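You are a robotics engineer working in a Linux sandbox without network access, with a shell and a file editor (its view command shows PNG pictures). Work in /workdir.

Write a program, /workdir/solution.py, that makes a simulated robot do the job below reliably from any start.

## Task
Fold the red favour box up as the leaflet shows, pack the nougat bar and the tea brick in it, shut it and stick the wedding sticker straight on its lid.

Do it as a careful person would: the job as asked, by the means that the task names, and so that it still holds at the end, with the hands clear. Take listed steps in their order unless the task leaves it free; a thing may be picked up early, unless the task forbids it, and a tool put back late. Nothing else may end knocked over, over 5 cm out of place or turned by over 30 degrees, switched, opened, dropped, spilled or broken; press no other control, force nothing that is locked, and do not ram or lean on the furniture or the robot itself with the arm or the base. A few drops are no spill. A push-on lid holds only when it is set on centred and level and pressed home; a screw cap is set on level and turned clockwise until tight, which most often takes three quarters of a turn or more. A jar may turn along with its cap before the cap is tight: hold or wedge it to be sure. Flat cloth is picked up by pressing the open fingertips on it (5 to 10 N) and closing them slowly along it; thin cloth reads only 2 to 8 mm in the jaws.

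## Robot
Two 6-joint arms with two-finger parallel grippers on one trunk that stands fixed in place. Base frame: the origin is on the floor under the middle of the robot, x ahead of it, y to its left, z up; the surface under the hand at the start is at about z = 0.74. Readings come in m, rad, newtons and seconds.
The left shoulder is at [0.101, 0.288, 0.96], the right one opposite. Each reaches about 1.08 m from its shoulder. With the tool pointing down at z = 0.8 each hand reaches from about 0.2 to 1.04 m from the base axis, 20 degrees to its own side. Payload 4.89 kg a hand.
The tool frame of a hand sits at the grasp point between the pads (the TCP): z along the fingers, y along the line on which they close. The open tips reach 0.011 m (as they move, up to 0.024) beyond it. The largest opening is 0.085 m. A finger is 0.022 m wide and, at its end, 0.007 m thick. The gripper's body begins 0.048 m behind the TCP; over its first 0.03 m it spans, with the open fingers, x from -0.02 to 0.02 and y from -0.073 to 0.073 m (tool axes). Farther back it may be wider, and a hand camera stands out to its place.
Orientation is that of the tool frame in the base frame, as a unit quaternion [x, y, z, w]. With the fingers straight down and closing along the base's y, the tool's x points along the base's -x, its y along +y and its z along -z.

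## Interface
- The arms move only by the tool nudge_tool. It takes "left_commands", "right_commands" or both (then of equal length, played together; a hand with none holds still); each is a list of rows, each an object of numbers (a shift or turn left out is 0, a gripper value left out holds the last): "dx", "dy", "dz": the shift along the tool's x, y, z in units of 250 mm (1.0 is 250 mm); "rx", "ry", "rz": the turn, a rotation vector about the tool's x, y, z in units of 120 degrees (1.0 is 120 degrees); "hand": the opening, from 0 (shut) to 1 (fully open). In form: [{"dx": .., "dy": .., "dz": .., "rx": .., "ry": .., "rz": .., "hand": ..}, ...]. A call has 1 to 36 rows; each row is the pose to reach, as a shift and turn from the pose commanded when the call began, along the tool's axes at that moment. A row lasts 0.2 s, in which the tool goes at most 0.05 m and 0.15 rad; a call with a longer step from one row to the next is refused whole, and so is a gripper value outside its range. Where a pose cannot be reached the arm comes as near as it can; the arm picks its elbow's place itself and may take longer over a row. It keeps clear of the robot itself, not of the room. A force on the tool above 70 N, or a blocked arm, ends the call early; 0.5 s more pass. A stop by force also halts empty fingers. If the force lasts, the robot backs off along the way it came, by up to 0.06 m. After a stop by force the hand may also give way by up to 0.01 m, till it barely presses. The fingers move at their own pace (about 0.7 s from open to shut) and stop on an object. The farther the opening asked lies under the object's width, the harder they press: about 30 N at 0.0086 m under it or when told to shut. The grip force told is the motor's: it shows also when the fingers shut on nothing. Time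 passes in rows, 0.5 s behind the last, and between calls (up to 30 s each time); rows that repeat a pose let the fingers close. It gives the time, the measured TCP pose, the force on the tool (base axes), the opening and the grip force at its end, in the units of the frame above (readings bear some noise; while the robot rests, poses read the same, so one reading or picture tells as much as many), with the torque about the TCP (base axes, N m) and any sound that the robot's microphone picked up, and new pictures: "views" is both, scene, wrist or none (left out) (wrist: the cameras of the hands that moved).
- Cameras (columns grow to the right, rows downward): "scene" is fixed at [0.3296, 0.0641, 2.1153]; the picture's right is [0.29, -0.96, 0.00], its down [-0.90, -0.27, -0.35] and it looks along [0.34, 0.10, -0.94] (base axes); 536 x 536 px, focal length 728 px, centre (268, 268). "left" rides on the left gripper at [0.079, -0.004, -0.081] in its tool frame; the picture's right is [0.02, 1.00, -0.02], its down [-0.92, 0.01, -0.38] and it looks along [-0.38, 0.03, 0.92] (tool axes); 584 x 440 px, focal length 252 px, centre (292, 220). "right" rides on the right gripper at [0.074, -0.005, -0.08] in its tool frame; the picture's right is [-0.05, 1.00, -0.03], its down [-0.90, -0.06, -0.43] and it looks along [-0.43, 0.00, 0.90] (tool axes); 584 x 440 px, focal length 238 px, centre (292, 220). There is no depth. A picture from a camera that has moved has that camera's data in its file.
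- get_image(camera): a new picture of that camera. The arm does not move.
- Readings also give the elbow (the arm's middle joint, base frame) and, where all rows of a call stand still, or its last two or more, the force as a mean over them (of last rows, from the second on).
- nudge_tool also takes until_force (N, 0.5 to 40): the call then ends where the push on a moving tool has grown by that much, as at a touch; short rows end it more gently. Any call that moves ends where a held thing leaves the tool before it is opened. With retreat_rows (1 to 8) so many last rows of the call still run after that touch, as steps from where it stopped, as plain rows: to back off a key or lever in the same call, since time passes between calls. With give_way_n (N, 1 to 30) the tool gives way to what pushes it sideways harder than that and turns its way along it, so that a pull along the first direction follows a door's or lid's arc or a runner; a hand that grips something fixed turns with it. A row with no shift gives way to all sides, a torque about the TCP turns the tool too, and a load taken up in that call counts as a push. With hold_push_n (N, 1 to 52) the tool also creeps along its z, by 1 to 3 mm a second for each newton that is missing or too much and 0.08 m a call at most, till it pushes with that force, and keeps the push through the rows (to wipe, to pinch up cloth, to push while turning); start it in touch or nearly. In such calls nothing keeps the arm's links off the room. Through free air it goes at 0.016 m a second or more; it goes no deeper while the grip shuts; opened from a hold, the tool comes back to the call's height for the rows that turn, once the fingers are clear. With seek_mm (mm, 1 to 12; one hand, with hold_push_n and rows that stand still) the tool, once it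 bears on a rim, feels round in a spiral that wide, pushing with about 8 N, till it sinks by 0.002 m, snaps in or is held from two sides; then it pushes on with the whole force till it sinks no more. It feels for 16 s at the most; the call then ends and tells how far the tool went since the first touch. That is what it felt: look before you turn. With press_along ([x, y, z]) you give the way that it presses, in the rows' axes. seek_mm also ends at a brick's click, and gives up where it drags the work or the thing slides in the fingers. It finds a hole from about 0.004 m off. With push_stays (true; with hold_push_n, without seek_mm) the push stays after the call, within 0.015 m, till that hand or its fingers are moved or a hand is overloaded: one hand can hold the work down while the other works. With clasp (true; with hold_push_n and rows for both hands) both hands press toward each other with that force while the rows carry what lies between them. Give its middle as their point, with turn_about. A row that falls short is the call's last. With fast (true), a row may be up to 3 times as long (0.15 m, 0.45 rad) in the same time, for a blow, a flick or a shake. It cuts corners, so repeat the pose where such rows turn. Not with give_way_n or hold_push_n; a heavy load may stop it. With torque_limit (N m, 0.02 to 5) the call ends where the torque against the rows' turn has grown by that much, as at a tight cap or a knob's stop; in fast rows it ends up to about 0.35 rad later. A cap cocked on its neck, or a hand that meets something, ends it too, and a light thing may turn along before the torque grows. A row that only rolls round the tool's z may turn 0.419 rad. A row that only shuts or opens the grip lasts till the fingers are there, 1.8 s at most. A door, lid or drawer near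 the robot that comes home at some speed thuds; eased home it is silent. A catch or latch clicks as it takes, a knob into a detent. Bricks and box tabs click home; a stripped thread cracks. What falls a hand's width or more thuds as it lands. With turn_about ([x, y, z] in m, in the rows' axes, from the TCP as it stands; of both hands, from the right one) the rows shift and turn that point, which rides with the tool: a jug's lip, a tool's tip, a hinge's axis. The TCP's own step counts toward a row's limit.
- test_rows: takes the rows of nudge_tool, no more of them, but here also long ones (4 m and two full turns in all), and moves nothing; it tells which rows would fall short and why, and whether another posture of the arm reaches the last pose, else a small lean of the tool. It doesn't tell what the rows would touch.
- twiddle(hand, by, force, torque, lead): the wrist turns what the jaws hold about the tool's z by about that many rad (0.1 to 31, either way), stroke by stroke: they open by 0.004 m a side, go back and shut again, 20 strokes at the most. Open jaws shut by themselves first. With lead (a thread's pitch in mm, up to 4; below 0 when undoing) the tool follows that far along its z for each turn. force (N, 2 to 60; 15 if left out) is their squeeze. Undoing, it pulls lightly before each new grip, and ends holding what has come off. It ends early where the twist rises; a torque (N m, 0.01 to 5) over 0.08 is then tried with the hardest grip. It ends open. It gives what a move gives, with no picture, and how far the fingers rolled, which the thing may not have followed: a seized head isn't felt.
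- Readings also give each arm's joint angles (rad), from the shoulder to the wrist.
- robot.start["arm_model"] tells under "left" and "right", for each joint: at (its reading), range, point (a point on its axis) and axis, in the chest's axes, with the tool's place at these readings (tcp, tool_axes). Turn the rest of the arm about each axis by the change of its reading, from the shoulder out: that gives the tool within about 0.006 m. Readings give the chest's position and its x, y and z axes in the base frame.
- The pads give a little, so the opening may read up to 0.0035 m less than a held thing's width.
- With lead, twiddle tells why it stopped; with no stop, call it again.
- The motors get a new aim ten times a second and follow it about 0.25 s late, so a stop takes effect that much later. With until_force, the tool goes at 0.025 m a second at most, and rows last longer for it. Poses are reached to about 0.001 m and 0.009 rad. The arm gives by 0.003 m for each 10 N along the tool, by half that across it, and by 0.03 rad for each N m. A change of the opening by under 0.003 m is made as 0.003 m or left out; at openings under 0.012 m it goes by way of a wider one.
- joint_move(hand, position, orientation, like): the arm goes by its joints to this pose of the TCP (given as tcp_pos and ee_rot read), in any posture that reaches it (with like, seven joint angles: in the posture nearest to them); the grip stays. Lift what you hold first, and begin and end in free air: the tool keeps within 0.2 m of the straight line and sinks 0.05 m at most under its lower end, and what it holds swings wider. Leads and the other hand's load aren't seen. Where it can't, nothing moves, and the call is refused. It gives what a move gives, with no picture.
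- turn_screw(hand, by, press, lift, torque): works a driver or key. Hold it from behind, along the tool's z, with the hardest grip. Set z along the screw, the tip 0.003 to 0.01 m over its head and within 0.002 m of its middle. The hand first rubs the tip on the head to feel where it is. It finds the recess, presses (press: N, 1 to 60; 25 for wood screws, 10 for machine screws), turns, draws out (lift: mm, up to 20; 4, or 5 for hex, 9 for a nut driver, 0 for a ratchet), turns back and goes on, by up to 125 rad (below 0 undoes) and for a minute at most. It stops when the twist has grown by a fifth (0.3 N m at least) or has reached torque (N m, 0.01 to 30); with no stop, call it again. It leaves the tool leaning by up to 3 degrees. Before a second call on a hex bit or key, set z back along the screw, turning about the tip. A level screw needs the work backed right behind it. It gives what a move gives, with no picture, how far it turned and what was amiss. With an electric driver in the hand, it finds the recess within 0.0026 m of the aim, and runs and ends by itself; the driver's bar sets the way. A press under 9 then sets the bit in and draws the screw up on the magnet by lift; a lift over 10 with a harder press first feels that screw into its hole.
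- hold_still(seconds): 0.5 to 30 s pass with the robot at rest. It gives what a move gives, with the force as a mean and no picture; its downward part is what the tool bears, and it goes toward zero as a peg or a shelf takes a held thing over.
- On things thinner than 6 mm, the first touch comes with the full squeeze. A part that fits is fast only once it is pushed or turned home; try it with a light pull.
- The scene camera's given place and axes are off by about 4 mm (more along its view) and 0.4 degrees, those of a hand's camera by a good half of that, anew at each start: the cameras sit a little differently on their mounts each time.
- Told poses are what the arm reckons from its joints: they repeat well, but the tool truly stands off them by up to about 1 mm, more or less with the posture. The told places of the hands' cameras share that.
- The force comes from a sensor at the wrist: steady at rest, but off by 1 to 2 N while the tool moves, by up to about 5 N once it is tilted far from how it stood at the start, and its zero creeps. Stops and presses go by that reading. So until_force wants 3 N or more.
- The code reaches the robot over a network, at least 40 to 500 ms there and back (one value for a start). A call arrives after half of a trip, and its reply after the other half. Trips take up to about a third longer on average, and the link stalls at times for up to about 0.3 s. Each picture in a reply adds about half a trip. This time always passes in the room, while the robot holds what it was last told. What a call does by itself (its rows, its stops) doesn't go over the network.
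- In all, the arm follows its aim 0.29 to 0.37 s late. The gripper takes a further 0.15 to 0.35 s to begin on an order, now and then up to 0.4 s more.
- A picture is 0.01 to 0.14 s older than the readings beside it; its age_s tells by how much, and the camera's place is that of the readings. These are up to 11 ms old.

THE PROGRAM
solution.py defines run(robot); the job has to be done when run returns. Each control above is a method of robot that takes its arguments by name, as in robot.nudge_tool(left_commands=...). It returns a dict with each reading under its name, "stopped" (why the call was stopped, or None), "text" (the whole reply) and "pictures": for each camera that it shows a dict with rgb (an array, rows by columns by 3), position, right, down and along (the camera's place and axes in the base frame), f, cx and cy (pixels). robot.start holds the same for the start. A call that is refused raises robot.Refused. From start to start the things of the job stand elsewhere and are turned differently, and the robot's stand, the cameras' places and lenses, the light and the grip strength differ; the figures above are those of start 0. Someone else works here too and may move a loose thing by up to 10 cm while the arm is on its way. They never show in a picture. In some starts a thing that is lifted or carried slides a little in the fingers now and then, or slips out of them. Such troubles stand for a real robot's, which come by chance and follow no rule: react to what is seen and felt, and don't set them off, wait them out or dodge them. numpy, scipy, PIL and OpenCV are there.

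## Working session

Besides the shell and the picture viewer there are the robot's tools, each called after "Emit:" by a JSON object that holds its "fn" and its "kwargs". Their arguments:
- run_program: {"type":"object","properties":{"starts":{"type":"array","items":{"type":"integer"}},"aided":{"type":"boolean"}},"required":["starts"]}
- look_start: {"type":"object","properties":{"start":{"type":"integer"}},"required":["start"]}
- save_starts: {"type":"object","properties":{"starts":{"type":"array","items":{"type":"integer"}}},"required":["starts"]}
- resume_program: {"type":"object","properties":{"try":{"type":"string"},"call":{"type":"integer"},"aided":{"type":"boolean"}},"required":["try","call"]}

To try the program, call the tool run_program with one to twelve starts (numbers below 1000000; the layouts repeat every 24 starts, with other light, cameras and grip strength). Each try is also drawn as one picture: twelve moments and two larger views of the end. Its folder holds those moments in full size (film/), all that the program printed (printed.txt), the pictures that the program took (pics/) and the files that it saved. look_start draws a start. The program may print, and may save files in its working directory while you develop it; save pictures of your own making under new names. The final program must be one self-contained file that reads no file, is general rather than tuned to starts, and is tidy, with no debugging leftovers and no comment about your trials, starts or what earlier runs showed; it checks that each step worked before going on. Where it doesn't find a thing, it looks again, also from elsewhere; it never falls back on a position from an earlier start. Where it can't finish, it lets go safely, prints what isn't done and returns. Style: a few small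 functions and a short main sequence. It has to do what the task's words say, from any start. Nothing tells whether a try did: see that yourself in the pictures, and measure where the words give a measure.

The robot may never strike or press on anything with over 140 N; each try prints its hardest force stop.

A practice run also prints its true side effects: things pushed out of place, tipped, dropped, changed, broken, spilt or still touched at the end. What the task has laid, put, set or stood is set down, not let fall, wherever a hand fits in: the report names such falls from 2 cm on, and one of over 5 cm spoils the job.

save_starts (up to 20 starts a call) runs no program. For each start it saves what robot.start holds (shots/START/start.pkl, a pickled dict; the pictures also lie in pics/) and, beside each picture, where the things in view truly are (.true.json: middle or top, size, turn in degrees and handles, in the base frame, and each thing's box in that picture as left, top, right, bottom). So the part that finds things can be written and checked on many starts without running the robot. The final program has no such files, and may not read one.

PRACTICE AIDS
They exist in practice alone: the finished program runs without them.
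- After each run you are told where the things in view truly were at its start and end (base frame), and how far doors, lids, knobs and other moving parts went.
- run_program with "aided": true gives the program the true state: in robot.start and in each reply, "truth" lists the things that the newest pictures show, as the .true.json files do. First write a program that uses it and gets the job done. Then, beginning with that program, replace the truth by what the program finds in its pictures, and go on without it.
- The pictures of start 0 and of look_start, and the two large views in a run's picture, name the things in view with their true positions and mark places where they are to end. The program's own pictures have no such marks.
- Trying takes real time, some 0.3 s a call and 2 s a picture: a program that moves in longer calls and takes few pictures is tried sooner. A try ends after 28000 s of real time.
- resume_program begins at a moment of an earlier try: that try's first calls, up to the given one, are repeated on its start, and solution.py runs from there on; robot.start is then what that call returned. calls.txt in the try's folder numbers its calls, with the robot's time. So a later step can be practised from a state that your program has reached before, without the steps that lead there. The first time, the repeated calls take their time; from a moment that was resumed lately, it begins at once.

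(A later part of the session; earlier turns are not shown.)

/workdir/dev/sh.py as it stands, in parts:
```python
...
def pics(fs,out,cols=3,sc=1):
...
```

```bash
cd /workdir && cat src/e_pack.py dev/spy.py && cat reg.sh dev/reg.py dev/dbg.py ed.py aud.sh dev/fake.py
```

```text
def round_the_lid(job, bar, height):
    """The way between the left end of the box and a bar."""
    box = job.box
    (x, y, _), clear = box.local(bar.origin), box.L / 2 + 125
    return [((-35, clear, height),), ((min(x, 170), max(y, clear), height),)]


def pick_bar(job, bar):
    """Takes the bar across its middle; gives the hand's lean along it, or None if the bar has been moved."""
    hand = job.hand[LEFT]
    hand.move(bar, (80 * Z, tool(), 85), (50 * Z,), STILL)
    for near in job.bars_near(bar.origin - bar.size[2] / 2 * Z):
        if np.linalg.norm(near.origin - bar.origin) < 35:
            near.yaw += 180 * round((bar.yaw - near.yaw) / 180)
            axes, (_, wide, high) = hand.within_reach(near, 0 * Z, tool()), near.size
            hand.move(near, ((high / 2 + 15) * Z, axes, wide + 18))
            if not hand.touch(near, -27 * Z, 5):
                hand.move(near, (None, None, wide - 12), *[STILL] * 5)
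                hand.shift(near, 30 * Z, step=10)
                return np.degrees(np.arcsin(axes[0, 2]))


def holds_bar(hand):
    return hand.width > hand.gap + 5


def set_bar_down(job, pitch, x, lean):
    """Carries the bar low to the box's end, over its wall, and lowers it until it meets something."""
    box, hand = job.box, job.hand[LEFT]
    near, far = round_the_lid(job, Frame(hand.tip(WORLD)), hand.tip(box)[2])
    high = hand.tip(box)[2] + box.H - 8
    hand.move(box, far, (*near, tool(-90, 0, pitch)), step=20)
    job.rep('carried', 'l', [1])
    hand.move(box, ((-30, box.L / 2 + 100, high),), ((-30, 0, high), rot(Y, lean) @ tool(-90, 0, pitch)), step=20)
    job.rep('over', 'l', [1])
    if holds_bar(hand):
        hand.move(box, ((x, 0, high - 12),), step=10)
        hand.touch(box, -(box.H + 15) * Z, 7)
        job.rep('down', 'l', [1])
        hand.move(box, (hand.tip(box) + Z, None, hand.width + 7), *[STILL] * 4)
        hand.move(box, ((x + 20 * sin(lean), 0, 50),), ((-25, 0, high),), step=10)


def look_into_box(job):
    """The bars that lie in the box, the hindmost first."""
    box, hand = job.box, job.hand[LEFT]
    hand.move(box, ((-25, -15, box.H + 25), tool(-90, 0, 15), 0), STILL, STILL)
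    return sorted(filter(job.in_box, job.bars_near(box.world(CARD * Z))), key=lambda bar: -box.local(bar.origin)[0])


def slide_bar(job, bar, x):
    """Draws a bar by its top to this place across the box, and to the middle along it."""
    box, hand = job.box, job.hand[LEFT]
    place = box.local(bar.origin) + [-bar.size[1] / 4, 0, bar.size[2] / 2]
    hand.move(box, ((min(place[0], 0), place[1], box.H + 15), tool(-90, -place[0] / 2)), (place + 22 * Z,))
    hand.touch(box, -30 * Z)
    hand.push(box, -Z, 6, *[STILL] * 3, push_stays=True)
    hand.push(box, -Z, 6, ((x - bar.size[1] / 4, 0, hand.tip(box)[2]), tool(-90, 5 - x / 2)), STILL, step=2.5)
    hand.move(box, (hand.tip(box) + 15 * Z,), ((-20, 0, box.H + 20),), step=15)


def pack(job):
    """The first bar is laid in the middle and slid to the back wall; the second is laid in front of it."""
    box, hand, packed = job.box, job.hand[LEFT], []
    job.look()
    hold_rim(job, RIGHT, 15)
    for _ in range(14):
        places = [box.local(bar.origin) for bar in packed]
        astray = [(bar, x) for bar, (x, y, _) in zip(packed, places) if abs(y) > box.L / 2 - 85]
        if len(packed) == 1 and places[0][0] < box.W / 2 - 26:
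            slide_bar(job, packed[0], box.W / 2 - 18)
        elif astray:
            slide_bar(job, *astray[0])
        elif len(packed) < 2:
            stand_by(job, LEFT)
            bar = job.loose_bars(2 - len(packed))[0]
            way = round_the_lid(job, bar, 125)
            hand.move(box, *way)
            pitch = pick_bar(job, bar)
            if holds_bar(hand):
                set_bar_down(job, pitch, *((box.W / 2 - 68, 9 - (box.W - 107) / 2) if packed else (0, 0)))
            else:
                let_go(hand, box, 125)
                hand.move(box, *way[::-1])
        else:
            stand_by(job, LEFT)
            return leave_box(job, RIGHT)
        packed = look_into_box(job)
    raise Trouble('the bars are not both in the box')


def peel_sticker(job):
    """Pinches the end that overhangs the feeder and peels the rest off upward."""
    box, hand = job.box, job.hand[RIGHT]
    for _ in range(4):
        sticker = job.sticker()
        hand.move(sticker, ((-50, 0, 70), tool(45, -25), 85), ((-10, 0, 50), tool(90, -25)), STILL)
        sticker = job.sticker_near(sticker)
        if sticker:
            break
        stand_by(job, RIGHT)
    check(sticker, 'the sticker is not to be seen')
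    hand.move(sticker, ((-55, 0, 16), tool(90, -58), 30))
    hand.move(sticker, ((-50, 0, 7),), ((-25, 0, 7),), STILL, (None, None, 0), *[STILL] * 6, step=8)
    job.rep('pinched', 'r', [-1])
    hand.move(sticker, ((-17, 0, 22), tool(90, -52)), ((-10, 0, 41),), step=2, turn=3)
    hand.move(sticker, ((-15, 0, 75),), step=5)


def stick_on(job):
    """Sets the sticker's far edge on the lid, lays it down, and presses it on all over."""
    box, hand, other = job.box, job.hand[RIGHT], job.hand[LEFT]
    peel_sticker(job)
    job.look()
    spot = Frame(box.world([0, -20, box.H + 1]), box.yaw)
    hand.move(spot, ((-15, 0, 85), tool(90, -66)), step=15)
    hand.move(spot, ((-11, 0, 55),), *[((38 - 62.5 * cos(a), 0, 62.5 * sin(a)),) for a in span(38, 9, 4)], step=5)
    other.move(spot, ((28, 40, 50), tool(-90, 0, 15), 0))
    bear_on(other, spot, 28 * X, None, 0, 12)
    hand.move(spot, (hand.tip(spot) + [2, 0, 4], None, 12), STILL, STILL, STILL)
    hand.shift(spot, -33 * X, step=1.5)
    hand.shift(spot, [-20, -120, 90])
    other.shift(spot, 15 * Z)
    for x in (28, 9, -9, -28):
        for y in (-15, 15):
            other.move(spot, ((x, y, 8), tool(-90)), ((x, y, 2),))
            other.push(spot, -Z, 12, *[STILL] * 8)
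            other.shift(spot, 12 * Z)
    stand_by(job, LEFT)
    job.look('lid')


def main(robot):
    job = Job(robot)
    job.survey()
    fold_box(job)
    pack(job)
    shut_lid(job)
    job.hand[RIGHT].move(job.box, ((-150, -230, 150), tool(0, -25), 85))
    stick_on(job)


import pickle, sys, copy, time
np.set_printoptions(precision=1, suppress=True, linewidth=200)
def log(*a, to='log.txt'):
    with open(to, 'a') as f: f.write(' '.join(map(str, a)) + '\n')
NAMES = {'front wall': ('wall', -1), 'back wall': ('wall', 1), 'lid': 'lid', 'tuck flap': 'tuck'}
SHORT = {('wall', -1): 'F', ('wall', 1): 'B', 'lid': 'lid', 'tuck': 'tuck'}
for _n, _s in (('left', 1), ('right', -1)):
    for _k, _f, _a in (('front ear', ('ear', -1), 'fe'), ('back ear', ('ear', 1), 'be'), ('outer wall', ('outer',), 'o'), ('wall top', ('rim',), 't'), ('inner wall', ('inner',), 'i'), ('lid wing', ('wing',), 'w')):
        NAMES[f'{_n} {_k}'] = (*_f, _s); SHORT[(*_f, _s)] = _n[0].upper() + _a
def caller(skip=()):
    f = sys._getframe(2)
    while f.f_code.co_name in ('f', 'nudge', 'move', 'shift', 'touch', 'push', 'press', 'grip', 'wait', 'view', 'look', 'angle', '<listcomp>', *skip): f = f.f_back
    return f'{f.f_code.co_name}:{f.f_lineno}'
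class Spy:
    def __init__(s, robot):
        s.r = robot; s.start = robot.start; s.Refused = robot.Refused; s.n = 0; s.T = {}; s.note(robot.start); s.job = None
    def note(s, o):
        for k in o.get('truth') or []: s.T[k['name'].replace('red favour box ', '')] = dict(k, n=s.n)
    def __getattr__(s, name):
        def f(**kw):
            s.n += 1
            o = getattr(s.r, name)(**kw)
            if o.get('pictures'): s.note(o); s.pic = list(o['pictures'].values())[0]
            st = o.get('stopped') or ''; who = caller()
            if st and TOUCHED not in st and (LOST not in st or 'bar' in who or 'stick' in who): log(f'  #{s.n} {who} stopped:', st[:110])
            for l in o.get('text', '').split('\n'):
                if any(w in l.lower() for w in ('heard', 'short', 'crack')): log(f'  #{s.n} {who}', l[:160])
            if name == 'nudge_tool' and s.job.box:
                h = s.job.hand[1 if 'left_commands' in kw else -1]; h.readings.update(o); B = s.job.box
                log(f'#{s.n} {who}', "%s:%.0f,%.0f,%.1f f%.0f,%.0f,%.0f g%.1f" % (h.name[0], *h.tip(B), *h.force(B), h.width), 'T' * (TOUCHED in st) + 'L' * (LOST in st), to='trace.txt')
            return o
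        return f
PlainJob = Job
class Job(PlainJob):
    FIX = True; TOL = 4
    def __init__(s, robot):
        super().__init__(Spy(robot)); s.robot.job = s; s.kept = []; s.was = {}; s.trueH = None
    def view(s, camera):
        v = super().view(camera); p = s.robot.pic
        s.kept.append(dict({k: p[k] for k in p if k != 'rgb'}, camera=camera, png=cv2.imencode('.png', p['rgb'])[1], hidden=cv2.imencode('.png', v.hidden)[1]))
        return v
    def state(s): return copy.deepcopy(dict(box=vars(s.box) if s.box else None, errors=s.errors, edge=vars(s.edge) if s.edge else None, n=s.robot.n))
    def restore(s, path):
        d = pickle.load(open(path, 'rb'))['after']; s.box = Box(Z, 0, Z); vars(s.box).update(d['box']); s.errors = d['errors']; s.edge = Frame(**d['edge']); s.robot.n = d['n']
        s.hand[1].wait(.5)
        for h in s.hand.values(): h.gap = h.width if h.width > 4 else 0
    def fresh(s, n0): return {k: v for k, v in s.robot.T.items() if v['n'] > n0}
    def record(s, name, fn, *args, **kw):
        s.kept = []; before = s.state(); out = None
        try: out = fn(*args, **kw)
        finally:
            T = s.fresh(before['n'])
            pickle.dump(dict(before=before, after=s.state(), args=[vars(a) if isinstance(a, Frame) else a for a in args], kw=kw, pics=s.kept, T=T, allT=s.robot.T,
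                             hands={d: (h.tip(WORLD), h.axes(WORLD), h.width) for d, h in s.hand.items()}), open(f'{s.robot.n:04d}_{name}.pkl', 'wb'))
        return out, T
    def true_pose(s, T):
        b = T['red favour box']; yaw = (b['yaw'] + 180) % 180 - 90
        if 'left outer wall' in T and 'right outer wall' in T:
            d = np.subtract(T['left outer wall']['pivot'], T['right outer wall']['pivot']); yaw = np.degrees(np.arctan2(-d[0], d[1]))
        return np.array(b['centre']) * 1000 - 1.5 * Z, yaw, b['tilt']
    def changes(s, T, flaps=()):
        now = {NAMES[k]: v['now'] for k, v in T.items() if k in NAMES}
        out = [f'{SHORT[k]}={v:.0f}' for k, v in now.items() if k not in flaps and abs(v - s.was.get(k, 0)) > s.TOL]
        s.was.update({k: v for k, v in now.items() if k in flaps or abs(v - s.was.get(k, 0)) > s.TOL})
        return now, ' '.join(sorted(out))
    def survey(s):
        _, T = s.record('survey', super().survey); B = s.box
        if T:
            o, yaw, _ = s.true_pose(T); P = lambda k: np.array(T[k]['pivot']) * 1000
            H = np.mean([np.linalg.norm(P(a + ' wall top') - P(a + ' outer wall')) for a in ('left', 'right') if a + ' wall top' in T and a + ' outer wall' in T])
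            log('survey err', B.origin - o, f'{B.yaw - yaw:.1f}', 'LWH', np.array([B.L, B.W, B.H]), np.array([B.L, B.W, B.H]) - [*np.array(T['red favour box']['size'][:2]) * 1000, H])
        else: log('survey', B.origin, f'{B.yaw:.1f}', np.array([B.L, B.W, B.H]))
    def look(s, *flaps, **kw):
        B = s.box; was = Frame(B.origin, B.yaw)
        out, T = s.record('look', super().look, *flaps, **kw); now, ch = s.changes(T, flaps); t = []
        d = was.local(B.origin)
        if np.hypot(*d[:2]) > 2.5 or abs(B.yaw - was.yaw) > 1.2: t.append('mv %.0f,%.0f/%.0f' % (*d[:2], B.yaw - was.yaw))
        if 'red favour box' in T:
            o, yaw, tilt = s.true_pose(T); e = -B.local(o); bad = np.hypot(*e[:2]) > 3 or abs(B.yaw - yaw) > 1.6
            if np.hypot(*e[:2]) > 1.5 or abs(B.yaw - yaw) > .9: t.append('err %.1f,%.1f/%.1f' % (*e[:2], B.yaw - yaw) + '!!' * int(bad))
            if tilt or e[2] < -1.6: t.append(f'tilt{tilt}/z{-e[2]:.0f}')
            if bad and s.FIX: B.origin[:2], B.yaw = o[:2], yaw
        for k in flaps:
            bad = k in now and abs(B.folds[k] - now[k]) > 7
            t.append(f'{SHORT[k]}={B.folds[k]:.0f}' + (f'({now[k]:.0f})' if k in now else '') + '!!' * int(bad))
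            if bad and s.FIX: B.folds[k] = now[k]
        if t or ch: log(f'#{s.robot.n}', caller().split(':')[0], *t, '|' * bool(ch), ch)
        return out
    def rep(s, tag, cams='', hands=()):
        n0 = s.robot.n; B = s.box
        if s.robot.T: s.record('rep', lambda tag: [s.view({'s': 'scene', 'l': 'left', 'r': 'right'}[c]) for c in cams], tag)
        T = s.fresh(n0); t = []
        if 'red favour box' in T:
            o, yaw, tilt = s.true_pose(T); e = B.local(o)
            if np.linalg.norm(e) > 2.5 or abs(yaw - B.yaw) > 1.2: t.append('box %.0f,%.0f,%.0f/%.0f/%d' % (*e, yaw - B.yaw, tilt))
        for k in ('nougat bar', 'tea brick', 'wedding sticker'):
            if k in T and np.linalg.norm(np.array(T[k]['centre']) * 1000 - s.hand[hands[0]].tip(WORLD)) < 110 and tag not in ('pressed', 'shut', 'held'):
                t.append('%s %.0f,%.0f,%.0f/%.0f/%d' % (k[0], *B.local(np.array(T[k]['centre']) * 1000), (T[k]['yaw'] - B.yaw) % 180 - 90, T[k]['tilt']))
        log(f' #{s.robot.n}', tag, *["%.0f,%.0f,%.0f f%.0f,%.0f,%.0f g%.0f" % (*h.tip(B), *h.force(B), h.width) for h in (s.hand[d] for d in hands)], *t, s.changes(T)[1])
    def compare(s, what, found, T, names, add=0):
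        for f in found:
            c = [(np.linalg.norm(np.array(T[k]['centre']) * 1000 - f.origin), k) for k in names if k in T] if f else []
            if not c: log(f'#{s.robot.n}', what, f and f.origin.round()); continue
            k = min(c)[1]; e = -f.local(np.array(T[k]['centre']) * 1000); a = (f.yaw - T[k]['yaw'] - add + 90) % 180 - 90
            if np.linalg.norm(e) > (2 if 'near' in what else 9) or abs(a) > (1.2 if 'near' in what else 7): log(f'#{s.robot.n}', what, k[:3], 'err', e, f'{a:.1f}')
    def loose_bars(s, *a):
        out, T = s.record('bars', super().loose_bars, *a); s.compare('bars', out, T, ('nougat bar', 'tea brick')); return out
    def bars_near(s, *a):
        out, T = s.record('barnear', super().bars_near, *a); s.compare('bar near', out or [None], T, ('nougat bar', 'tea brick'))
        if any(map(s.in_box, out)): log('  in box', *[s.box.local(b.origin)[:2].round() for b in out if s.in_box(b)])
        return out
    def sticker(s):
        out, T = s.record('sticker', super().sticker); s.compare('sticker', [out], T, ('wedding sticker',), 90); return out
    def sticker_near(s, *a):
        out, T = s.record('stnear', super().sticker_near, *a); s.compare('sticker near', [out], T, ('wedding sticker',), 90); return out
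def run(robot):
    t0 = time.time()
    try:
        main(robot); log('DONE', round(time.time() - t0))
    except Exception as e:
        import traceback
        log('EXC', repr(e), [f'{f.name}:{f.lineno}' for f in traceback.extract_tb(e.__traceback__)][2:])
#!/bin/bash
export OMP_NUM_THREADS=1 OPENBLAS_NUM_THREADS=1; /workdir/off.sh src/c_sight.py dev/tr.py dev/tl.py dev/sh.py dev/reg.py
import sys, multiprocessing
def one(f):
    p=pickle.load(open(f,'rb'))
    if not p['args'] or len(p['pics'])!=3 or not all(isinstance(k,(str,tuple)) for k in p['args']) or set(p['kw'])-{'swing','swings'}: return
    T=p['T']; ks=[k for k in p['args'] if SHORT[k] in T]
    if not ks: return
    s,B,V,p=replay(f,folds=PRE(p))
    return f,s,max(abs(B.folds[k]-T[SHORT[k]]['now']) for k in ks),SHORT[ks[0]]
def PRE(p): return {}
def regress(pat,lim=4):
    with multiprocessing.get_context('fork').Pool(2) as P: R=[r for r in P.map(one,sorted(glob.glob(pat)),1) if r]
    for f,s,e,k in R:
        if e>lim: print(k,s)
    print(len(R),'looks; median',np.median([r[2] for r in R]),'over',sum(r[2]>lim for r in R))
import pickle
np.set_printoptions(precision=1, suppress=True, linewidth=200)
def log(*a):
    with open('log.txt', 'a') as f: f.write(' '.join(map(str, a)) + '\n')
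AB = {'front wall':'F','back wall':'B','lid':'lid','tuck flap':'tuck'}
for _a in ('left','right'):
    for _k,_v in {'front ear':'fe','back ear':'be','outer wall':'o','wall top':'t','inner wall':'i','lid wing':'w'}.items(): AB[_a+' '+_k]=_a[0].upper()+_v
class Spy:
    def __init__(s, robot):
        s.r = robot; s.start = robot.start; s.Refused = robot.Refused; s.n = 0; s.T = {}; s.note(robot.start)
    def note(s, o):
        for k in o.get('truth') or []: s.T[k['name'].replace('red favour box ', '')] = dict(k, n=s.n)
    def __getattr__(s, name):
        def f(**kw):
            s.n += 1
            o = getattr(s.r, name)(**kw)
            if o.get('pictures'): s.note(o)
            st = o.get('stopped')
            if st and 'as much as was asked' not in st and 'left the tool' not in st: log(f'  #{s.n} stopped:', st[:150])
            for l in o.get('text', '').split('\n'):
                if any(w in l.lower() for w in ('sound', 'click', 'thud', 'short', 'crack')): log(f'  #{s.n}', l[:200])
            return o
        return f
class TrueJob:
    def __init__(s, robot, H=None):
        s.robot = robot = Spy(robot); s.readings = dict(robot.start)
        if 'left_tcp_pos' not in s.readings or s.readings.get('time_s', 0) > 0: s.readings.update(robot.hold_still(seconds=.5))
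        s.hand = {d: Hand(robot, d, s.readings) for d in (1, -1)}
        for h in s.hand.values():
            if h.gap < 4: h.gap = 0
        s.was = {}; s.box = Frame(); s.box.H = H
        s.locate(['scene', 'left', 'right'] if 'red favour box' not in robot.T or s.readings.get('time_s', 0) > 0 else [])
    def locate(s, cams=('scene',)):
        n0 = s.robot.n + bool(cams)
        for c in cams: s.robot.get_image(camera=c)
        T = {k: v for k, v in s.robot.T.items() if v['n'] >= n0}; B = s.box
        if 'red favour box' not in T: return log('box not seen')
        b = T['red favour box']; P = lambda k: np.array(T[k]['pivot']) * 1000
        B.origin = np.array(b['centre']) * 1000 - [0, 0, 1.5]; B.L, B.W = np.array(b['size'][:2]) * 1000; B.yaw = (b['yaw'] + 180) % 180 - 90
        if 'left outer wall' in T and 'right outer wall' in T:
            d = P('left outer wall') - P('right outer wall'); B.yaw = np.degrees(np.arctan2(-d[0], d[1]))
        if B.H is None: B.H = np.mean([np.linalg.norm(P(a + ' wall top') - P(a + ' outer wall')) for a in ('left', 'right') if a + ' wall top' in T and a + ' outer wall' in T]); log('LWH', B.L, B.W, B.H)
    def rep(s, tag, cams='', hands=(1, -1)):
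        seen = {}; B = s.box
        for c in cams:
            for k in s.robot.get_image(camera={'s': 'scene', 'l': 'left', 'r': 'right'}[c]).get('truth', []):
                if 'now' in k: seen[AB[k['name'].replace('red favour box ', '')]] = k['now']
                elif k['name'] == 'red favour box': seen['box'] = '%d,%d,%d/%d/%d' % (*np.round(B.local(np.array(k['centre']) * 1000) - [0, 0, 1.5]), round((k['yaw'] - B.yaw + 180) % 180 - 90), k['tilt'])
        log(f'#{s.robot.n}', tag, *["%s:%.0f,%.0f,%.1f f%.0f,%.0f,%.0f g%.0f" % (h.name[0], *h.tip(B), *h.force(B), h.width) for h in (s.hand[d] for d in hands)],
            ' '.join(f'{k}={v}' if k == 'box' else f'{k}={v:.0f}' for k, v in sorted(seen.items()) if (v != s.was.get(k) if k == 'box' else abs(v - s.was.get(k, 0)) > 1.5)))
        s.was.update({k: v for k, v in seen.items() if k == 'box' or abs(v - s.was.get(k, 0)) > 1.5})
def sub(path, *pairs):
    s = open(path).read()
    for a, b in zip(pairs[::2], pairs[1::2]):
        assert s.count(a) == 1, (s.count(a), a)
        s = s.replace(a, b)
    open(path, 'w').write(s)
def fn(path, name, text):
    """replaces a top-level function or a method"""
    import re
    s = open(path).read()
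    m = list(re.finditer(r'^( *)def %s\(' % name, s, re.M)); assert len(m) == 1, (name, len(m)); m = m[0]
    ind = len(m[1]); e = re.compile(r'\n+(?= {0,%d}\S)|\n*\Z' % ind).search(s, m.end())
    new = text.strip('\n')
    open(path, 'w').write(s[:m.start()] + new + s[e.start():] if new else s[:m.start()] + s[e.end():])
A, B, C, D, E = ['/workdir/src/' + n for n in ('a_motion.py', 'b_box.py', 'c_sight.py', 'd_fold.py', 'e_pack.py')]
#!/bin/bash
cd /workdir; export OMP_NUM_THREADS=1 OPENBLAS_NUM_THREADS=1
./off.sh src/c_sight.py src/d_fold.py src/e_pack.py dev/fake.py <<< 'audit(range(12))' > /tmp/a1 2>&1 & ./off.sh src/c_sight.py src/d_fold.py src/e_pack.py dev/fake.py <<< 'audit(range(12,24))' > /tmp/a2 2>&1; wait; cat /tmp/a1 /tmp/a2
import pickle, sys, collections
from scipy.spatial import cKDTree
BARS = ('nougat bar', 'tea brick')
def check(*a): pass
def truth_of(s):
    T = {}
    for c in ['scene', 'left', 'right']:
        for t in json.load(open(f'shots/{s}/pics/000_{c}.true.json'))['things']: T[t['name'].replace('red favour box ', '')] = t
    t = T['wedding sticker']; T['label feeder'] = dict(centre=Frame(np.array(t['centre']) * 1000, t['yaw'] + 90).world([45, 0, -37]) / 1000, yaw=t['yaw'], size=[.12, .118, .075])
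    return T
class FakeHand(Hand):
    def move(self, frame, *way, step=40, turn=8, **o):
        poses = self.plan(frame, [w for w in way if w is not STILL] or [STILL], 25, 15)
        f = sys._getframe(1)
        while f.f_code.co_name in ('shift', 'touch', 'push', 'press', 'bear_on', 'pinch', 'let_go', 'lift_flap'): f = f.f_back
        tag = f'{f.f_code.co_name}/{self.name[0]}'
        for p, R, g in poses:
            self.readings[self.name + '_tcp_pos'] = p / 1000; self.readings[self.name + '_ee_rot'] = Rotation.from_matrix(R).as_quat(); self.gap = g
            self.job.audit(self, tag)
        return True
    def within_reach(self, frame, tip, axes):
        out = super().within_reach(frame, tip, axes); f = sys._getframe(1)
        while f.f_code.co_name in ('plan', 'move', 'shift', 'touch', 'push', 'press', 'bear_on', 'pinch', 'let_go', 'lift_flap'): f = f.f_back
        if f.f_code.co_name not in ('pick_bar', 'pack', 'set_bar_down'): self.job.note(f'{f.f_code.co_name}/{self.name[0]} lean', -np.degrees(Rotation.from_matrix(out @ axes.T).magnitude()), -.9)
        return out
    def touch(self, frame, by, force=3): return self.shift(frame, np.array(by) * .6)
    def grip(self, g): self.gap = g
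    def wait(self, s): pass
    width = property(lambda s: 41 if 29 < s.gap < 31 and 'bar' in sys._getframe(1).f_code.co_name else 10)
    gap = 85
class Job:
    def __init__(s, n):
        class R: start = pickle.load(open(f'shots/{n}/start.pkl', 'rb'))
        s.readings = dict(R.start); s.hand = {d: FakeHand(R, d, s.readings) for d in SIDES}
        for h in s.hand.values(): h.job = s
        s.T = T = truth_of(n); b = T['red favour box']; P = lambda k: np.array(T[k]['pivot']) * 1000
        H = np.mean([np.linalg.norm(P(a + ' wall top') - P(a + ' outer wall')) for a in ('left', 'right') if a + ' wall top' in T and a + ' outer wall' in T])
        s.box = Box(np.array(b['centre']) * 1000 - 1.5 * Z, b['yaw'] + 90, (*np.array(b['size'][:2]) * 1000, H))
        s.edge = find_table_edge(View(load_pic(f'shots/{n}/pics/000_scene.png'), np.zeros(6)), s.box); s.o = f'({s.box.origin[0]:.0f},{s.box.origin[1]:.0f},{s.box.yaw:.0f})'; s.bad = {}; Job.last = s
    def survey(s): pass
    def look(s, *a):
        b = s.box; L, W, H = b.L, b.W, b.H
        if sys._getframe(1).f_code.co_name == 'draw_to_edge':
            d = max(front_wall_inset(s) + 20, 0); s.o += f'd{d:.0f}'; st = s.sticker()
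            for k in range(5):
                b.origin = b.origin - s.edge.axes @ X * d / 5
                s.note('drag', -crowding(b, [*s.loose_bars(2), Block(st.world(45 * X), st.yaw, FEEDER)], [(-W / 2, W / 2, L / 2 + 2 * H + 18), (-W / 2 - H, 1.5 * W + H - 20, L / 2 + 57)]), 0)
        if sys._getframe(1).f_code.co_name == 'slide_blank':
            s.note('bars', -crowding(b, s.loose_bars(2), [(-W / 2, W / 2, L / 2 + 2 * H + 8), (-W / 2 - 20, 1.5 * W + H - 20, L / 2 + 47), (0, 1.5 * W + 2 * H - 9, L / 2 - 16)]), 0)
            s.note('edge', s.edge.local(b.world([(-W / 2 + k, d * y, 0) for d in SIDES for k, y in ((0, L / 2), (30, L / 2 + 2 * H))]))[:, 0].min(), 28)
    def rep(s, *a): pass
    def angle(s, flap, guess, r=0):
        v = guess; s.box.folds[flap] = v; return v
    def loose_bars(s, count): return [Block(np.array(t['centre']) * 1000, (t['yaw'] + 150) % 180 - 150, BAR) for t in map(s.T.get, BARS)][-count:]
    def in_box(s, bar): return (abs(s.box.local(bar.origin))[:2] < (s.box.W / 2, s.box.L / 2)).all()
    def bars_near(s, m):
        if s.in_box(Frame(m)):
            s.k = getattr(s, 'k', -1) + 1
            return [Block(s.box.world([x, 0, 13]), s.box.yaw - 90, BAR) for x in ([0], [s.box.W / 2 - 23], [s.box.W / 2 - 23, -15])[s.k]]
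        return s.loose_bars(2)
    def sticker_near(s, b): return b
    def sticker(s): t = s.T['wedding sticker']; return Frame(np.array(t['centre']) * 1000, t['yaw'] + 90)
    def note(s, k, v, lim):
        if v < lim: s.bad[k] = min(s.bad.get(k, 1e9), v)
    def audit(s, h, tag):
        tip, R = h.tip(WORLD), h.axes(WORLD)
        s.note(tag + ' reach', h.slack(WORLD, tip + R[:, 2] * (tip_reach(0) - tip_reach(h.gap)), R), 2)
        C = lambda h: cloud(round(h.gap / 5) * 5)[0][::5] @ h.axes(WORLD).T + h.tip(WORLD)
        P = C(h)
        for n in ('label feeder', *BARS):
            if n in BARS and any(w in tag for w in ('bar', 'pack', 'shut', 'stick')): continue
            t = s.T[n]; Q = abs(Frame(np.array(t['centre']) * 1000, t['yaw']).local(P)) - np.array(t['size']) * 500
            s.note(tag + ' ' + n.split()[0], (np.linalg.norm(np.maximum(Q, 0), axis=1) + np.minimum(Q.max(1), 0)).min(), 5)
        o = s.hand[-h.side]
        if np.linalg.norm(o.tip(WORLD) - tip) < 260: s.note(tag + ' hands', cKDTree(C(o)).query(P, distance_upper_bound=40)[0].min(), 8)
def audit(starts):
    for n in starts:
        main(n); b = Job.last.box
        print(n, Job.last.o, f'({b.origin[0]:.0f},{b.origin[1]:.0f},{b.yaw:.0f})', '; '.join(f'{k} {v:.0f}' for k, v in Job.last.bad.items()), flush=True)
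```

```bash
cd /workdir && cat off.sh dev/tr.py dev/tl.py dev/sh.py dev/t.py dev/t2.py; ls runs | tail -20; ls runs/057_start4/*.pkl | tr '\n' ' '; cat runs/057_start4/log.txt | tail -32
```

```text
#!/bin/bash
# runs a python snippet (stdin) with the given sources loaded
cd /workdir; ( cat src/a_motion.py src/b_box.py dev/col.py "$@"; echo; echo 'np.set_printoptions(precision=1,suppress=True,linewidth=200)'; cat ) > /tmp/off_$$.py; python3 /tmp/off_$$.py; rm /tmp/off_$$.py
import pickle
def things(lst): return {t['name'].replace('red favour box ', ''): t for t in lst}
def truth_of(s):
    T = {}
    for c in ['scene', 'left', 'right']: T.update(things(json.load(open(f'shots/{s}/pics/000_{c}.true.json'))['things']))
    return T
def true_box(T, H=None):
    b = T['red favour box']; P = lambda k: np.array(T[k]['pivot']) * 1000; yaw = (b['yaw'] + 180) % 180 - 90
    if H is None: H = np.mean([np.linalg.norm(P(a + ' wall top') - P(a + ' outer wall')) for a in ('left', 'right') if a + ' wall top' in T and a + ' outer wall' in T])
    for k in ('inner wall', 'outer wall'):
        if 'left ' + k in T and 'right ' + k in T:
            d = P('left ' + k) - P('right ' + k); yaw = np.degrees(np.arctan2(-d[0], d[1])); break
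    return Box(np.array(b['centre']) * 1000 - 1.5 * Z, yaw, (*np.array(b['size'][:2]) * 1000, H), {NAMES[k]: v['now'] for k, v in T.items() if k in NAMES})
def frame_of(t, add=0): return Frame(np.array(t['centre']) * 1000, t['yaw'] + add)
def views_of(p,key='after'):
    out=[]
    for c in p['pics']:
        c=dict(c,rgb=cv2.imdecode(c['png'],1)); v=View(c,p[key]['errors'][c['camera']]); v.hidden=cv2.imdecode(c['hidden'],0); v.red*=1-v.hidden; v.rgb=c['rgb']; out.append(v)
    return out
def shot(s):
    st=pickle.load(open(f'shots/{s}/start.pkl','rb')); v=View(st['pictures']['scene'],np.zeros(6)); v.rgb=st['pictures']['scene']['rgb']; return v,truth_of(s),st
import os,time
SHORT = {v:k for k,v in NAMES.items()}
def replay(f,args=None,kw=None,folds={}):
    p=pickle.load(open(f,'rb')); V=views_of(p); j=Job.__new__(Job); j.errors=p['after']['errors']; j.box=Box(Z,0,Z); vars(j.box).update(p['before']['box']); j.box.folds.update(folds)
    j.view=lambda c: V[['scene','left','right'].index(c)]
    args=p['args'] if args is None else args; t0=time.time(); kw=dict(p['kw'] if kw is None else kw)
    if 'swing' in kw: w=kw.pop('swing'); kw['swings']=span(-w-10*(w>70),w,4)
    j.look(*args,**kw); T=p['T']; B=j.box
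    e=-B.local(np.array(T['red favour box']['centre'])*1000)[:2] if 'red favour box' in T else B.origin
    return f"{f[5:8]}/{f[-13:-9]} {e} "+' '.join(f"{B.folds[k]:.0f}({T[SHORT[k]]['now'] if SHORT[k] in T else ''})" for k in args)+f' {time.time()-t0:.0f}s',B,V,p
def show(f, out, cams=(0,1,2), box=None, sc=1):
    p=pickle.load(open(f,'rb')); V=views_of(p); B=Box(Z,0,Z); vars(B).update(p['after']['box']); B=box or B; ims=[]
    for k in cams:
        v=V[k]; im=v.rgb[...,::-1].copy(); im[v.hidden>0]=im[v.hidden>0]//2+(60,30,0)
        ends,shares,outs=v.edges(B); P=v.pixels(along_edges(corners_of(B),ends,shares)) if len(ends) else np.zeros((0,2))
        if im.shape[0]==536:
            c=np.int32(np.clip(v.pixels(B.origin+40*Z),110,426)); im=cv2.resize(im[c[1]-110:c[1]+110,c[0]-110:c[0]+110],None,fx=2,fy=2,interpolation=cv2.INTER_CUBIC); P=(P-c+110.5)*2-.5
        for u in P: cv2.circle(im,(int(u[0]+.5),int(u[1]+.5)),1,(0,255,0),-1)
        ims.append(im)
    im=np.hstack(ims)
    if out: cv2.imwrite(out,cv2.resize(im,None,fx=sc,fy=sc,interpolation=cv2.INTER_AREA))
    return im
def curve(f,step=5):
    p=pickle.load(open(f,'rb')); V=views_of(p); B=Box(Z,0,Z); vars(B).update(p['before']['box']); k=p['args'][0]; T=p['T']
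    a=dict(B.folds); fit(V,B,red_edge,placing(B,6)+[(B.folds,q,3) for q in B.folds if q!=k],(10,5))
    print(f,k,' '.join(f"{SHORT[q][:12]}:{a[q]:.0f}>{v:.0f}({p['allT'].get(SHORT[q],{}).get('now')})" for q,v in B.folds.items() if q[0]=='wall' or q==k))
    t=T[SHORT[k]]['now']; R=[]
    for a in (t+np.arange(-5,7)*step):
        B.folds[k]=a; s,d=support(V,B,red_edge); R.append((a,s,d,s-.3*d,*[(v.red*v.silhouette(B)).sum() for v in V]))
    R=np.array(R); R[:,1:]-=R[5,1:]; R=R.T.round().astype(int); print(R[abs(R).sum(1)>0]); B.folds[k]=t
    return show(f,None,box=B)
def pics(fs,out,cols=3,sc=1):
    ims=[]
    for f in fs:
        f,k=(f,-1) if isinstance(f,str) else f
        f=glob.glob('runs/'+f+'*.pkl')[0]; p=pickle.load(open(f,'rb')); im=cv2.imdecode(p['pics'][k]['png'],1)[...,::-1]
        c=np.zeros((440,584,3),np.uint8); im=cv2.resize(im,(440,440),interpolation=cv2.INTER_AREA) if im.shape[0]>440 else im; c[:,:im.shape[1]]=im
        cv2.putText(c,f[5:-4],(3,14),0,.5,(0,255,255)); ims.append(c)
    ims+=[0*ims[0]]*(-len(ims)%cols)
    cv2.imwrite(out,cv2.resize(np.vstack([np.hstack(ims[i:i+cols]) for i in range(0,len(ims),cols)]),None,fx=sc,fy=sc,interpolation=cv2.INTER_AREA))
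def off_rim(job, side):
    job.hand[side].shift(job.box, [0, side * 10, 20], step=10); job.hand[side].shift(job.box, [0, side * 50, 30])
def st(job, tag, F, cams='r'):
    job.rep(tag, cams, [])
    s = job.robot.T['wedding sticker']; h = job.hand[RIGHT]
    log('    ', F.local(np.array(s['centre']) * 1000), np.array(s['size']) * 1000, 'yaw', round(s['yaw'] + 90 - F.yaw), 'tilt', s['tilt'], np.array(s['foot_top_z']) * 1000 - F.origin[2], 'tip', h.tip(F), h.force(F), round(h.width, 1), s['n'])
def main(robot):
    job = TrueJob(robot, 66.5); box = job.box; hand, left = job.hand[RIGHT], job.hand[LEFT]
    lid = Frame(box.world([0, -20, box.H + 1]), box.yaw)
    arc = lambda a: ((38 - 62.5 * cos(a), 0, 62.5 * sin(a)), tool(90, -66))
    hand.move(lid, ((-11, 0, 55), tool(90, -66)), arc(38), step=5)
    st(job, 'edge', lid)
    hand.move(lid, *map(arc, span(38, 9, 4)))
    st(job, 'laid', lid)
    left.move(lid, ((24, 40, 50), tool(-90, 0, 20), 0), ((24, 0, 12),))
    left.touch(lid, -20 * Z, 6)
    job.rep('left', '', [1])
    st(job, 'pressed', lid, 'rl')
    hand.move(lid, (hand.tip(lid) + [2, 0, 4], None, 12), STILL, STILL, STILL)
    st(job, 'open', lid)
    hand.shift(lid, -8 * X, step=1.5)
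    st(job, 'back', lid)
    hand.shift(lid, -25 * X, step=2)
    st(job, 'back', lid)
    hand.shift(lid, [-40, -20, 50])
    left.shift(lid, 10 * Z)
    st(job, 'off', lid, 'rl')
    for x in (8, -8, -26):
        left.move(lid, ((x, 0, 10), tool(-90, 0, 0), 0)); left.touch(lid, -20 * Z, 8); job.rep('dab', '', [1]); left.shift(lid, 12 * Z)
    left.shift(lid, [0, 30, 50])
    st(job, 'done', lid, 'rl')
exec(open('/workdir/dev/lib0.py').read()); del print
import sys
def project(pic,P):
    d=np.asarray(P)-pic['position']; z=d@pic['along']
    return np.stack([pic['cx']+pic['f']*(d@pic['right'])/z, pic['cy']+pic['f']*(d@pic['down'])/z],-1)
T=[]
for i,(pic,(p,R),w) in enumerate(pickle.load(open(sys.argv[1]+'/prof.pkl','rb'))):
    res=.0004; zs=np.arange(-.17,.035,res); ys=np.arange(-.09,.11,res)
    Zs,Ys=np.meshgrid(zs,ys,indexing='ij')
    if i<3: P=np.stack([0*Ys-.012,Ys,Zs],-1)
    else: P=np.stack([Ys,0*Ys+.005,Zs],-1)
    uv=project(pic,P@R.T+p).astype(np.float32)
    o=cv2.remap(np.asarray(pic['rgb'])[...,::-1],uv[...,0],uv[...,1],cv2.INTER_CUBIC); o=(255*(o/255.)**.45).astype(np.uint8); g=o.copy()
    for z in range(-160,31,20):
        r=int(round((z/1000+.17)/res)); cv2.line(g,(0,r),(1200,r),(255,255,0),1); cv2.putText(o,str(z),(0,r),0,.4,(0,255,255))
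    for y in range(-80,101,20):
        c=int(round((y/1000+.09)/res)); cv2.line(g,(c,0),(c,1200),(255,255,0),1); cv2.putText(o,str(y),(c,12),0,.4,(0,255,255))
    T.append(cv2.addWeighted(o,.75,g,.25,0)); print(w, R.T@(pic['position']-p))
cv2.imwrite('/workdir/v/m2.png',np.hstack([T[0],T[1],T[3]]))
043_start7
044_start8
045_start8
046_start8
047_start8
048_start8
049_start8
050_start8
051_start1
051_start4
051_start5
052_start1
053_start1
054_start1
055_start1
056_start1
057_start1
057_start4
057_start5
058_start4
runs/057_start4/0021_survey.pkl runs/057_start4/0022_sticker.pkl runs/057_start4/0023_bars.pkl runs/057_start4/0032_look.pkl runs/057_start4/0038_look.pkl runs/057_start4/0049_look.pkl runs/057_start4/0074_look.pkl runs/057_start4/0085_look.pkl runs/057_start4/0096_look.pkl runs/057_start4/0107_look.pkl runs/057_start4/0119_look.pkl runs/057_start4/0123_look.pkl runs/057_start4/0130_look.pkl runs/057_start4/0133_look.pkl runs/057_start4/0141_look.pkl runs/057_start4/0154_look.pkl runs/057_start4/0161_look.pkl runs/057_start4/0164_look.pkl runs/057_start4/0172_look.pkl runs/057_start4/0186_look.pkl runs/057_start4/0204_look.pkl runs/057_start4/0219_look.pkl runs/057_start4/0225_rep.pkl runs/057_start4/0232_rep.pkl runs/057_start4/0236_rep.pkl runs/057_start4/0241_rep.pkl runs/057_start4/0246_look.pkl runs/057_start4/0260_look.pkl runs/057_start4/0278_look.pkl runs/057_start4/0289_look.pkl runs/057_start4/0295_rep.pkl runs/057_start4/0302_rep.pkl runs/057_start4/0307_rep.pkl runs/057_start4/0312_rep.pkl runs/057_start4/0317_look.pkl runs/057_start4/0323_rep.pkl runs/057_start4/0328_look.pkl runs/057_start4/0336_look.pkl runs/057_start4/0344_rep.pkl runs/057_start4/0349_look.pkl runs/057_start4/0357_look.pkl runs/057_start4/0368_look.pkl runs/057_start4/0376_look.pkl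 runs/057_start4/0382_bars.pkl runs/057_start4/0385_barnear.pkl runs/057_start4/0391_rep.pkl runs/057_start4/0393_rep.pkl runs/057_start4/0396_rep.pkl runs/057_start4/0400_barnear.pkl runs/057_start4/0407_barnear.pkl runs/057_start4/0409_bars.pkl runs/057_start4/0412_barnear.pkl runs/057_start4/0419_rep.pkl runs/057_start4/0421_rep.pkl runs/057_start4/0423_barnear.pkl runs/057_start4/0425_bars.pkl runs/057_start4/0428_barnear.pkl runs/057_start4/0434_rep.pkl runs/057_start4/0436_rep.pkl runs/057_start4/0439_rep.pkl runs/057_start4/0443_barnear.pkl runs/057_start4/0451_look.pkl runs/057_start4/0460_rep.pkl runs/057_start4/0463_rep.pkl runs/057_start4/0468_rep.pkl runs/057_start4/0478_look.pkl runs/057_start4/0480_sticker.pkl runs/057_start4/0482_stnear.pkl runs/057_start4/0485_rep.pkl runs/057_start4/0490_look.pkl runs/057_start4/0530_look.pkl #349 fold_wing mv 1,-3/0 err 0.8,-2.2/0.1 Lw=80(91)!!  
#368 fold_tuck_flap err 1.3,1.6/0.0 lid=-34 tuck=61 | B=91
#376 pack | lid=-35
  #388 pick_bar:1272 heard: crack
 #391 carried -34,221,37 f-0,0,-1 g36 n -35,222,39/-0/1 
 #393 over -29,1,96 f-1,0,-1 g36 n -30,2,97/-0/0 
 #396 down 0,-0,11 f-1,1,2 g36 n -1,1,13/1/0 
#400 bar near nou err [ 2.7  2.5 -0.4] -0.4
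  in box [ 2. -2.]
#407 bar near nou err [ 2.5  5.9 -0.4] -0.3
  in box [34. -1.]
#412 bar near tea err [ 3.  -0.6 -0.4] -0.4
  #417 set_bar_down:1286 stopped: stopped in row 13 (left hand): the held thing left the tool; the commanded pose is now the measured one
 #419 carried -35,220,38 f-0,1,0 g30 t 36,287,10/47/0 
 #421 over -31,0,95 f-1,1,-0 g30 n 28,2,13/1/0 
#423 bar near nou err [ 3.2  6.  -0.4] -0.2
  in box [34. -1.]
 #434 carried -36,221,38 f-0,1,-0 g42 t -35,222,41/1/0 
 #436 over -30,-0,95 f-1,1,-1 g42 n 28,2,13/1/0 t -30,1,98/1/8 
 #439 down -14,-0,26 f-1,1,-0 g42 n 28,2,13/1/0 t -14,0,28/1/8 
#443 bar near nou err [ 3.  -0.7 -0.4] -0.7
#443 bar near tea err [ 0.5  5.  -0.4] 1.1
  in box [29. -1.] [-11.  -0.]
#451 shut_lid lid=-36(-34) tuck=61  
 #460 above -15,-25,103 f-5,-1,3 g45 n 30,0,13/1/0 t -16,-0,13/-0/0 lid=54 tuck=117
 #463 in -25,-25,81 f0,-1,4 g47 n 29,0,13/1/0 t -17,-0,13/-0/0 lid=71 tuck=106
 #468 closed -32,-25,65 f3,1,16 g51 n 29,0,13/1/0 t -17,-1,13/-0/0 lid=91 tuck=88
#478 shut_lid mv -1,-3/0 lid=95(91)  
#482 sticker near wed err [-12.4   6.7   0.6] -33.8
 #485 pinched 230,-191,85 f6,0,5 g1 w 258,-215,82/3/0 
#530 stick_on lid=88(92)  
DONE 1930
```

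```bash
cd /workdir && ./reg.sh <<'E'
pics(['057_start5/0389','057_start4/0400','057_start4/0407','057_start4/0443','057_start4/0482','057_start4/0485',('057_start4/0490',2),('057_start4/0530',1),('057_start4/0530',0)],'v/a.png',3,.9)
E
```

```text
(no output)
```

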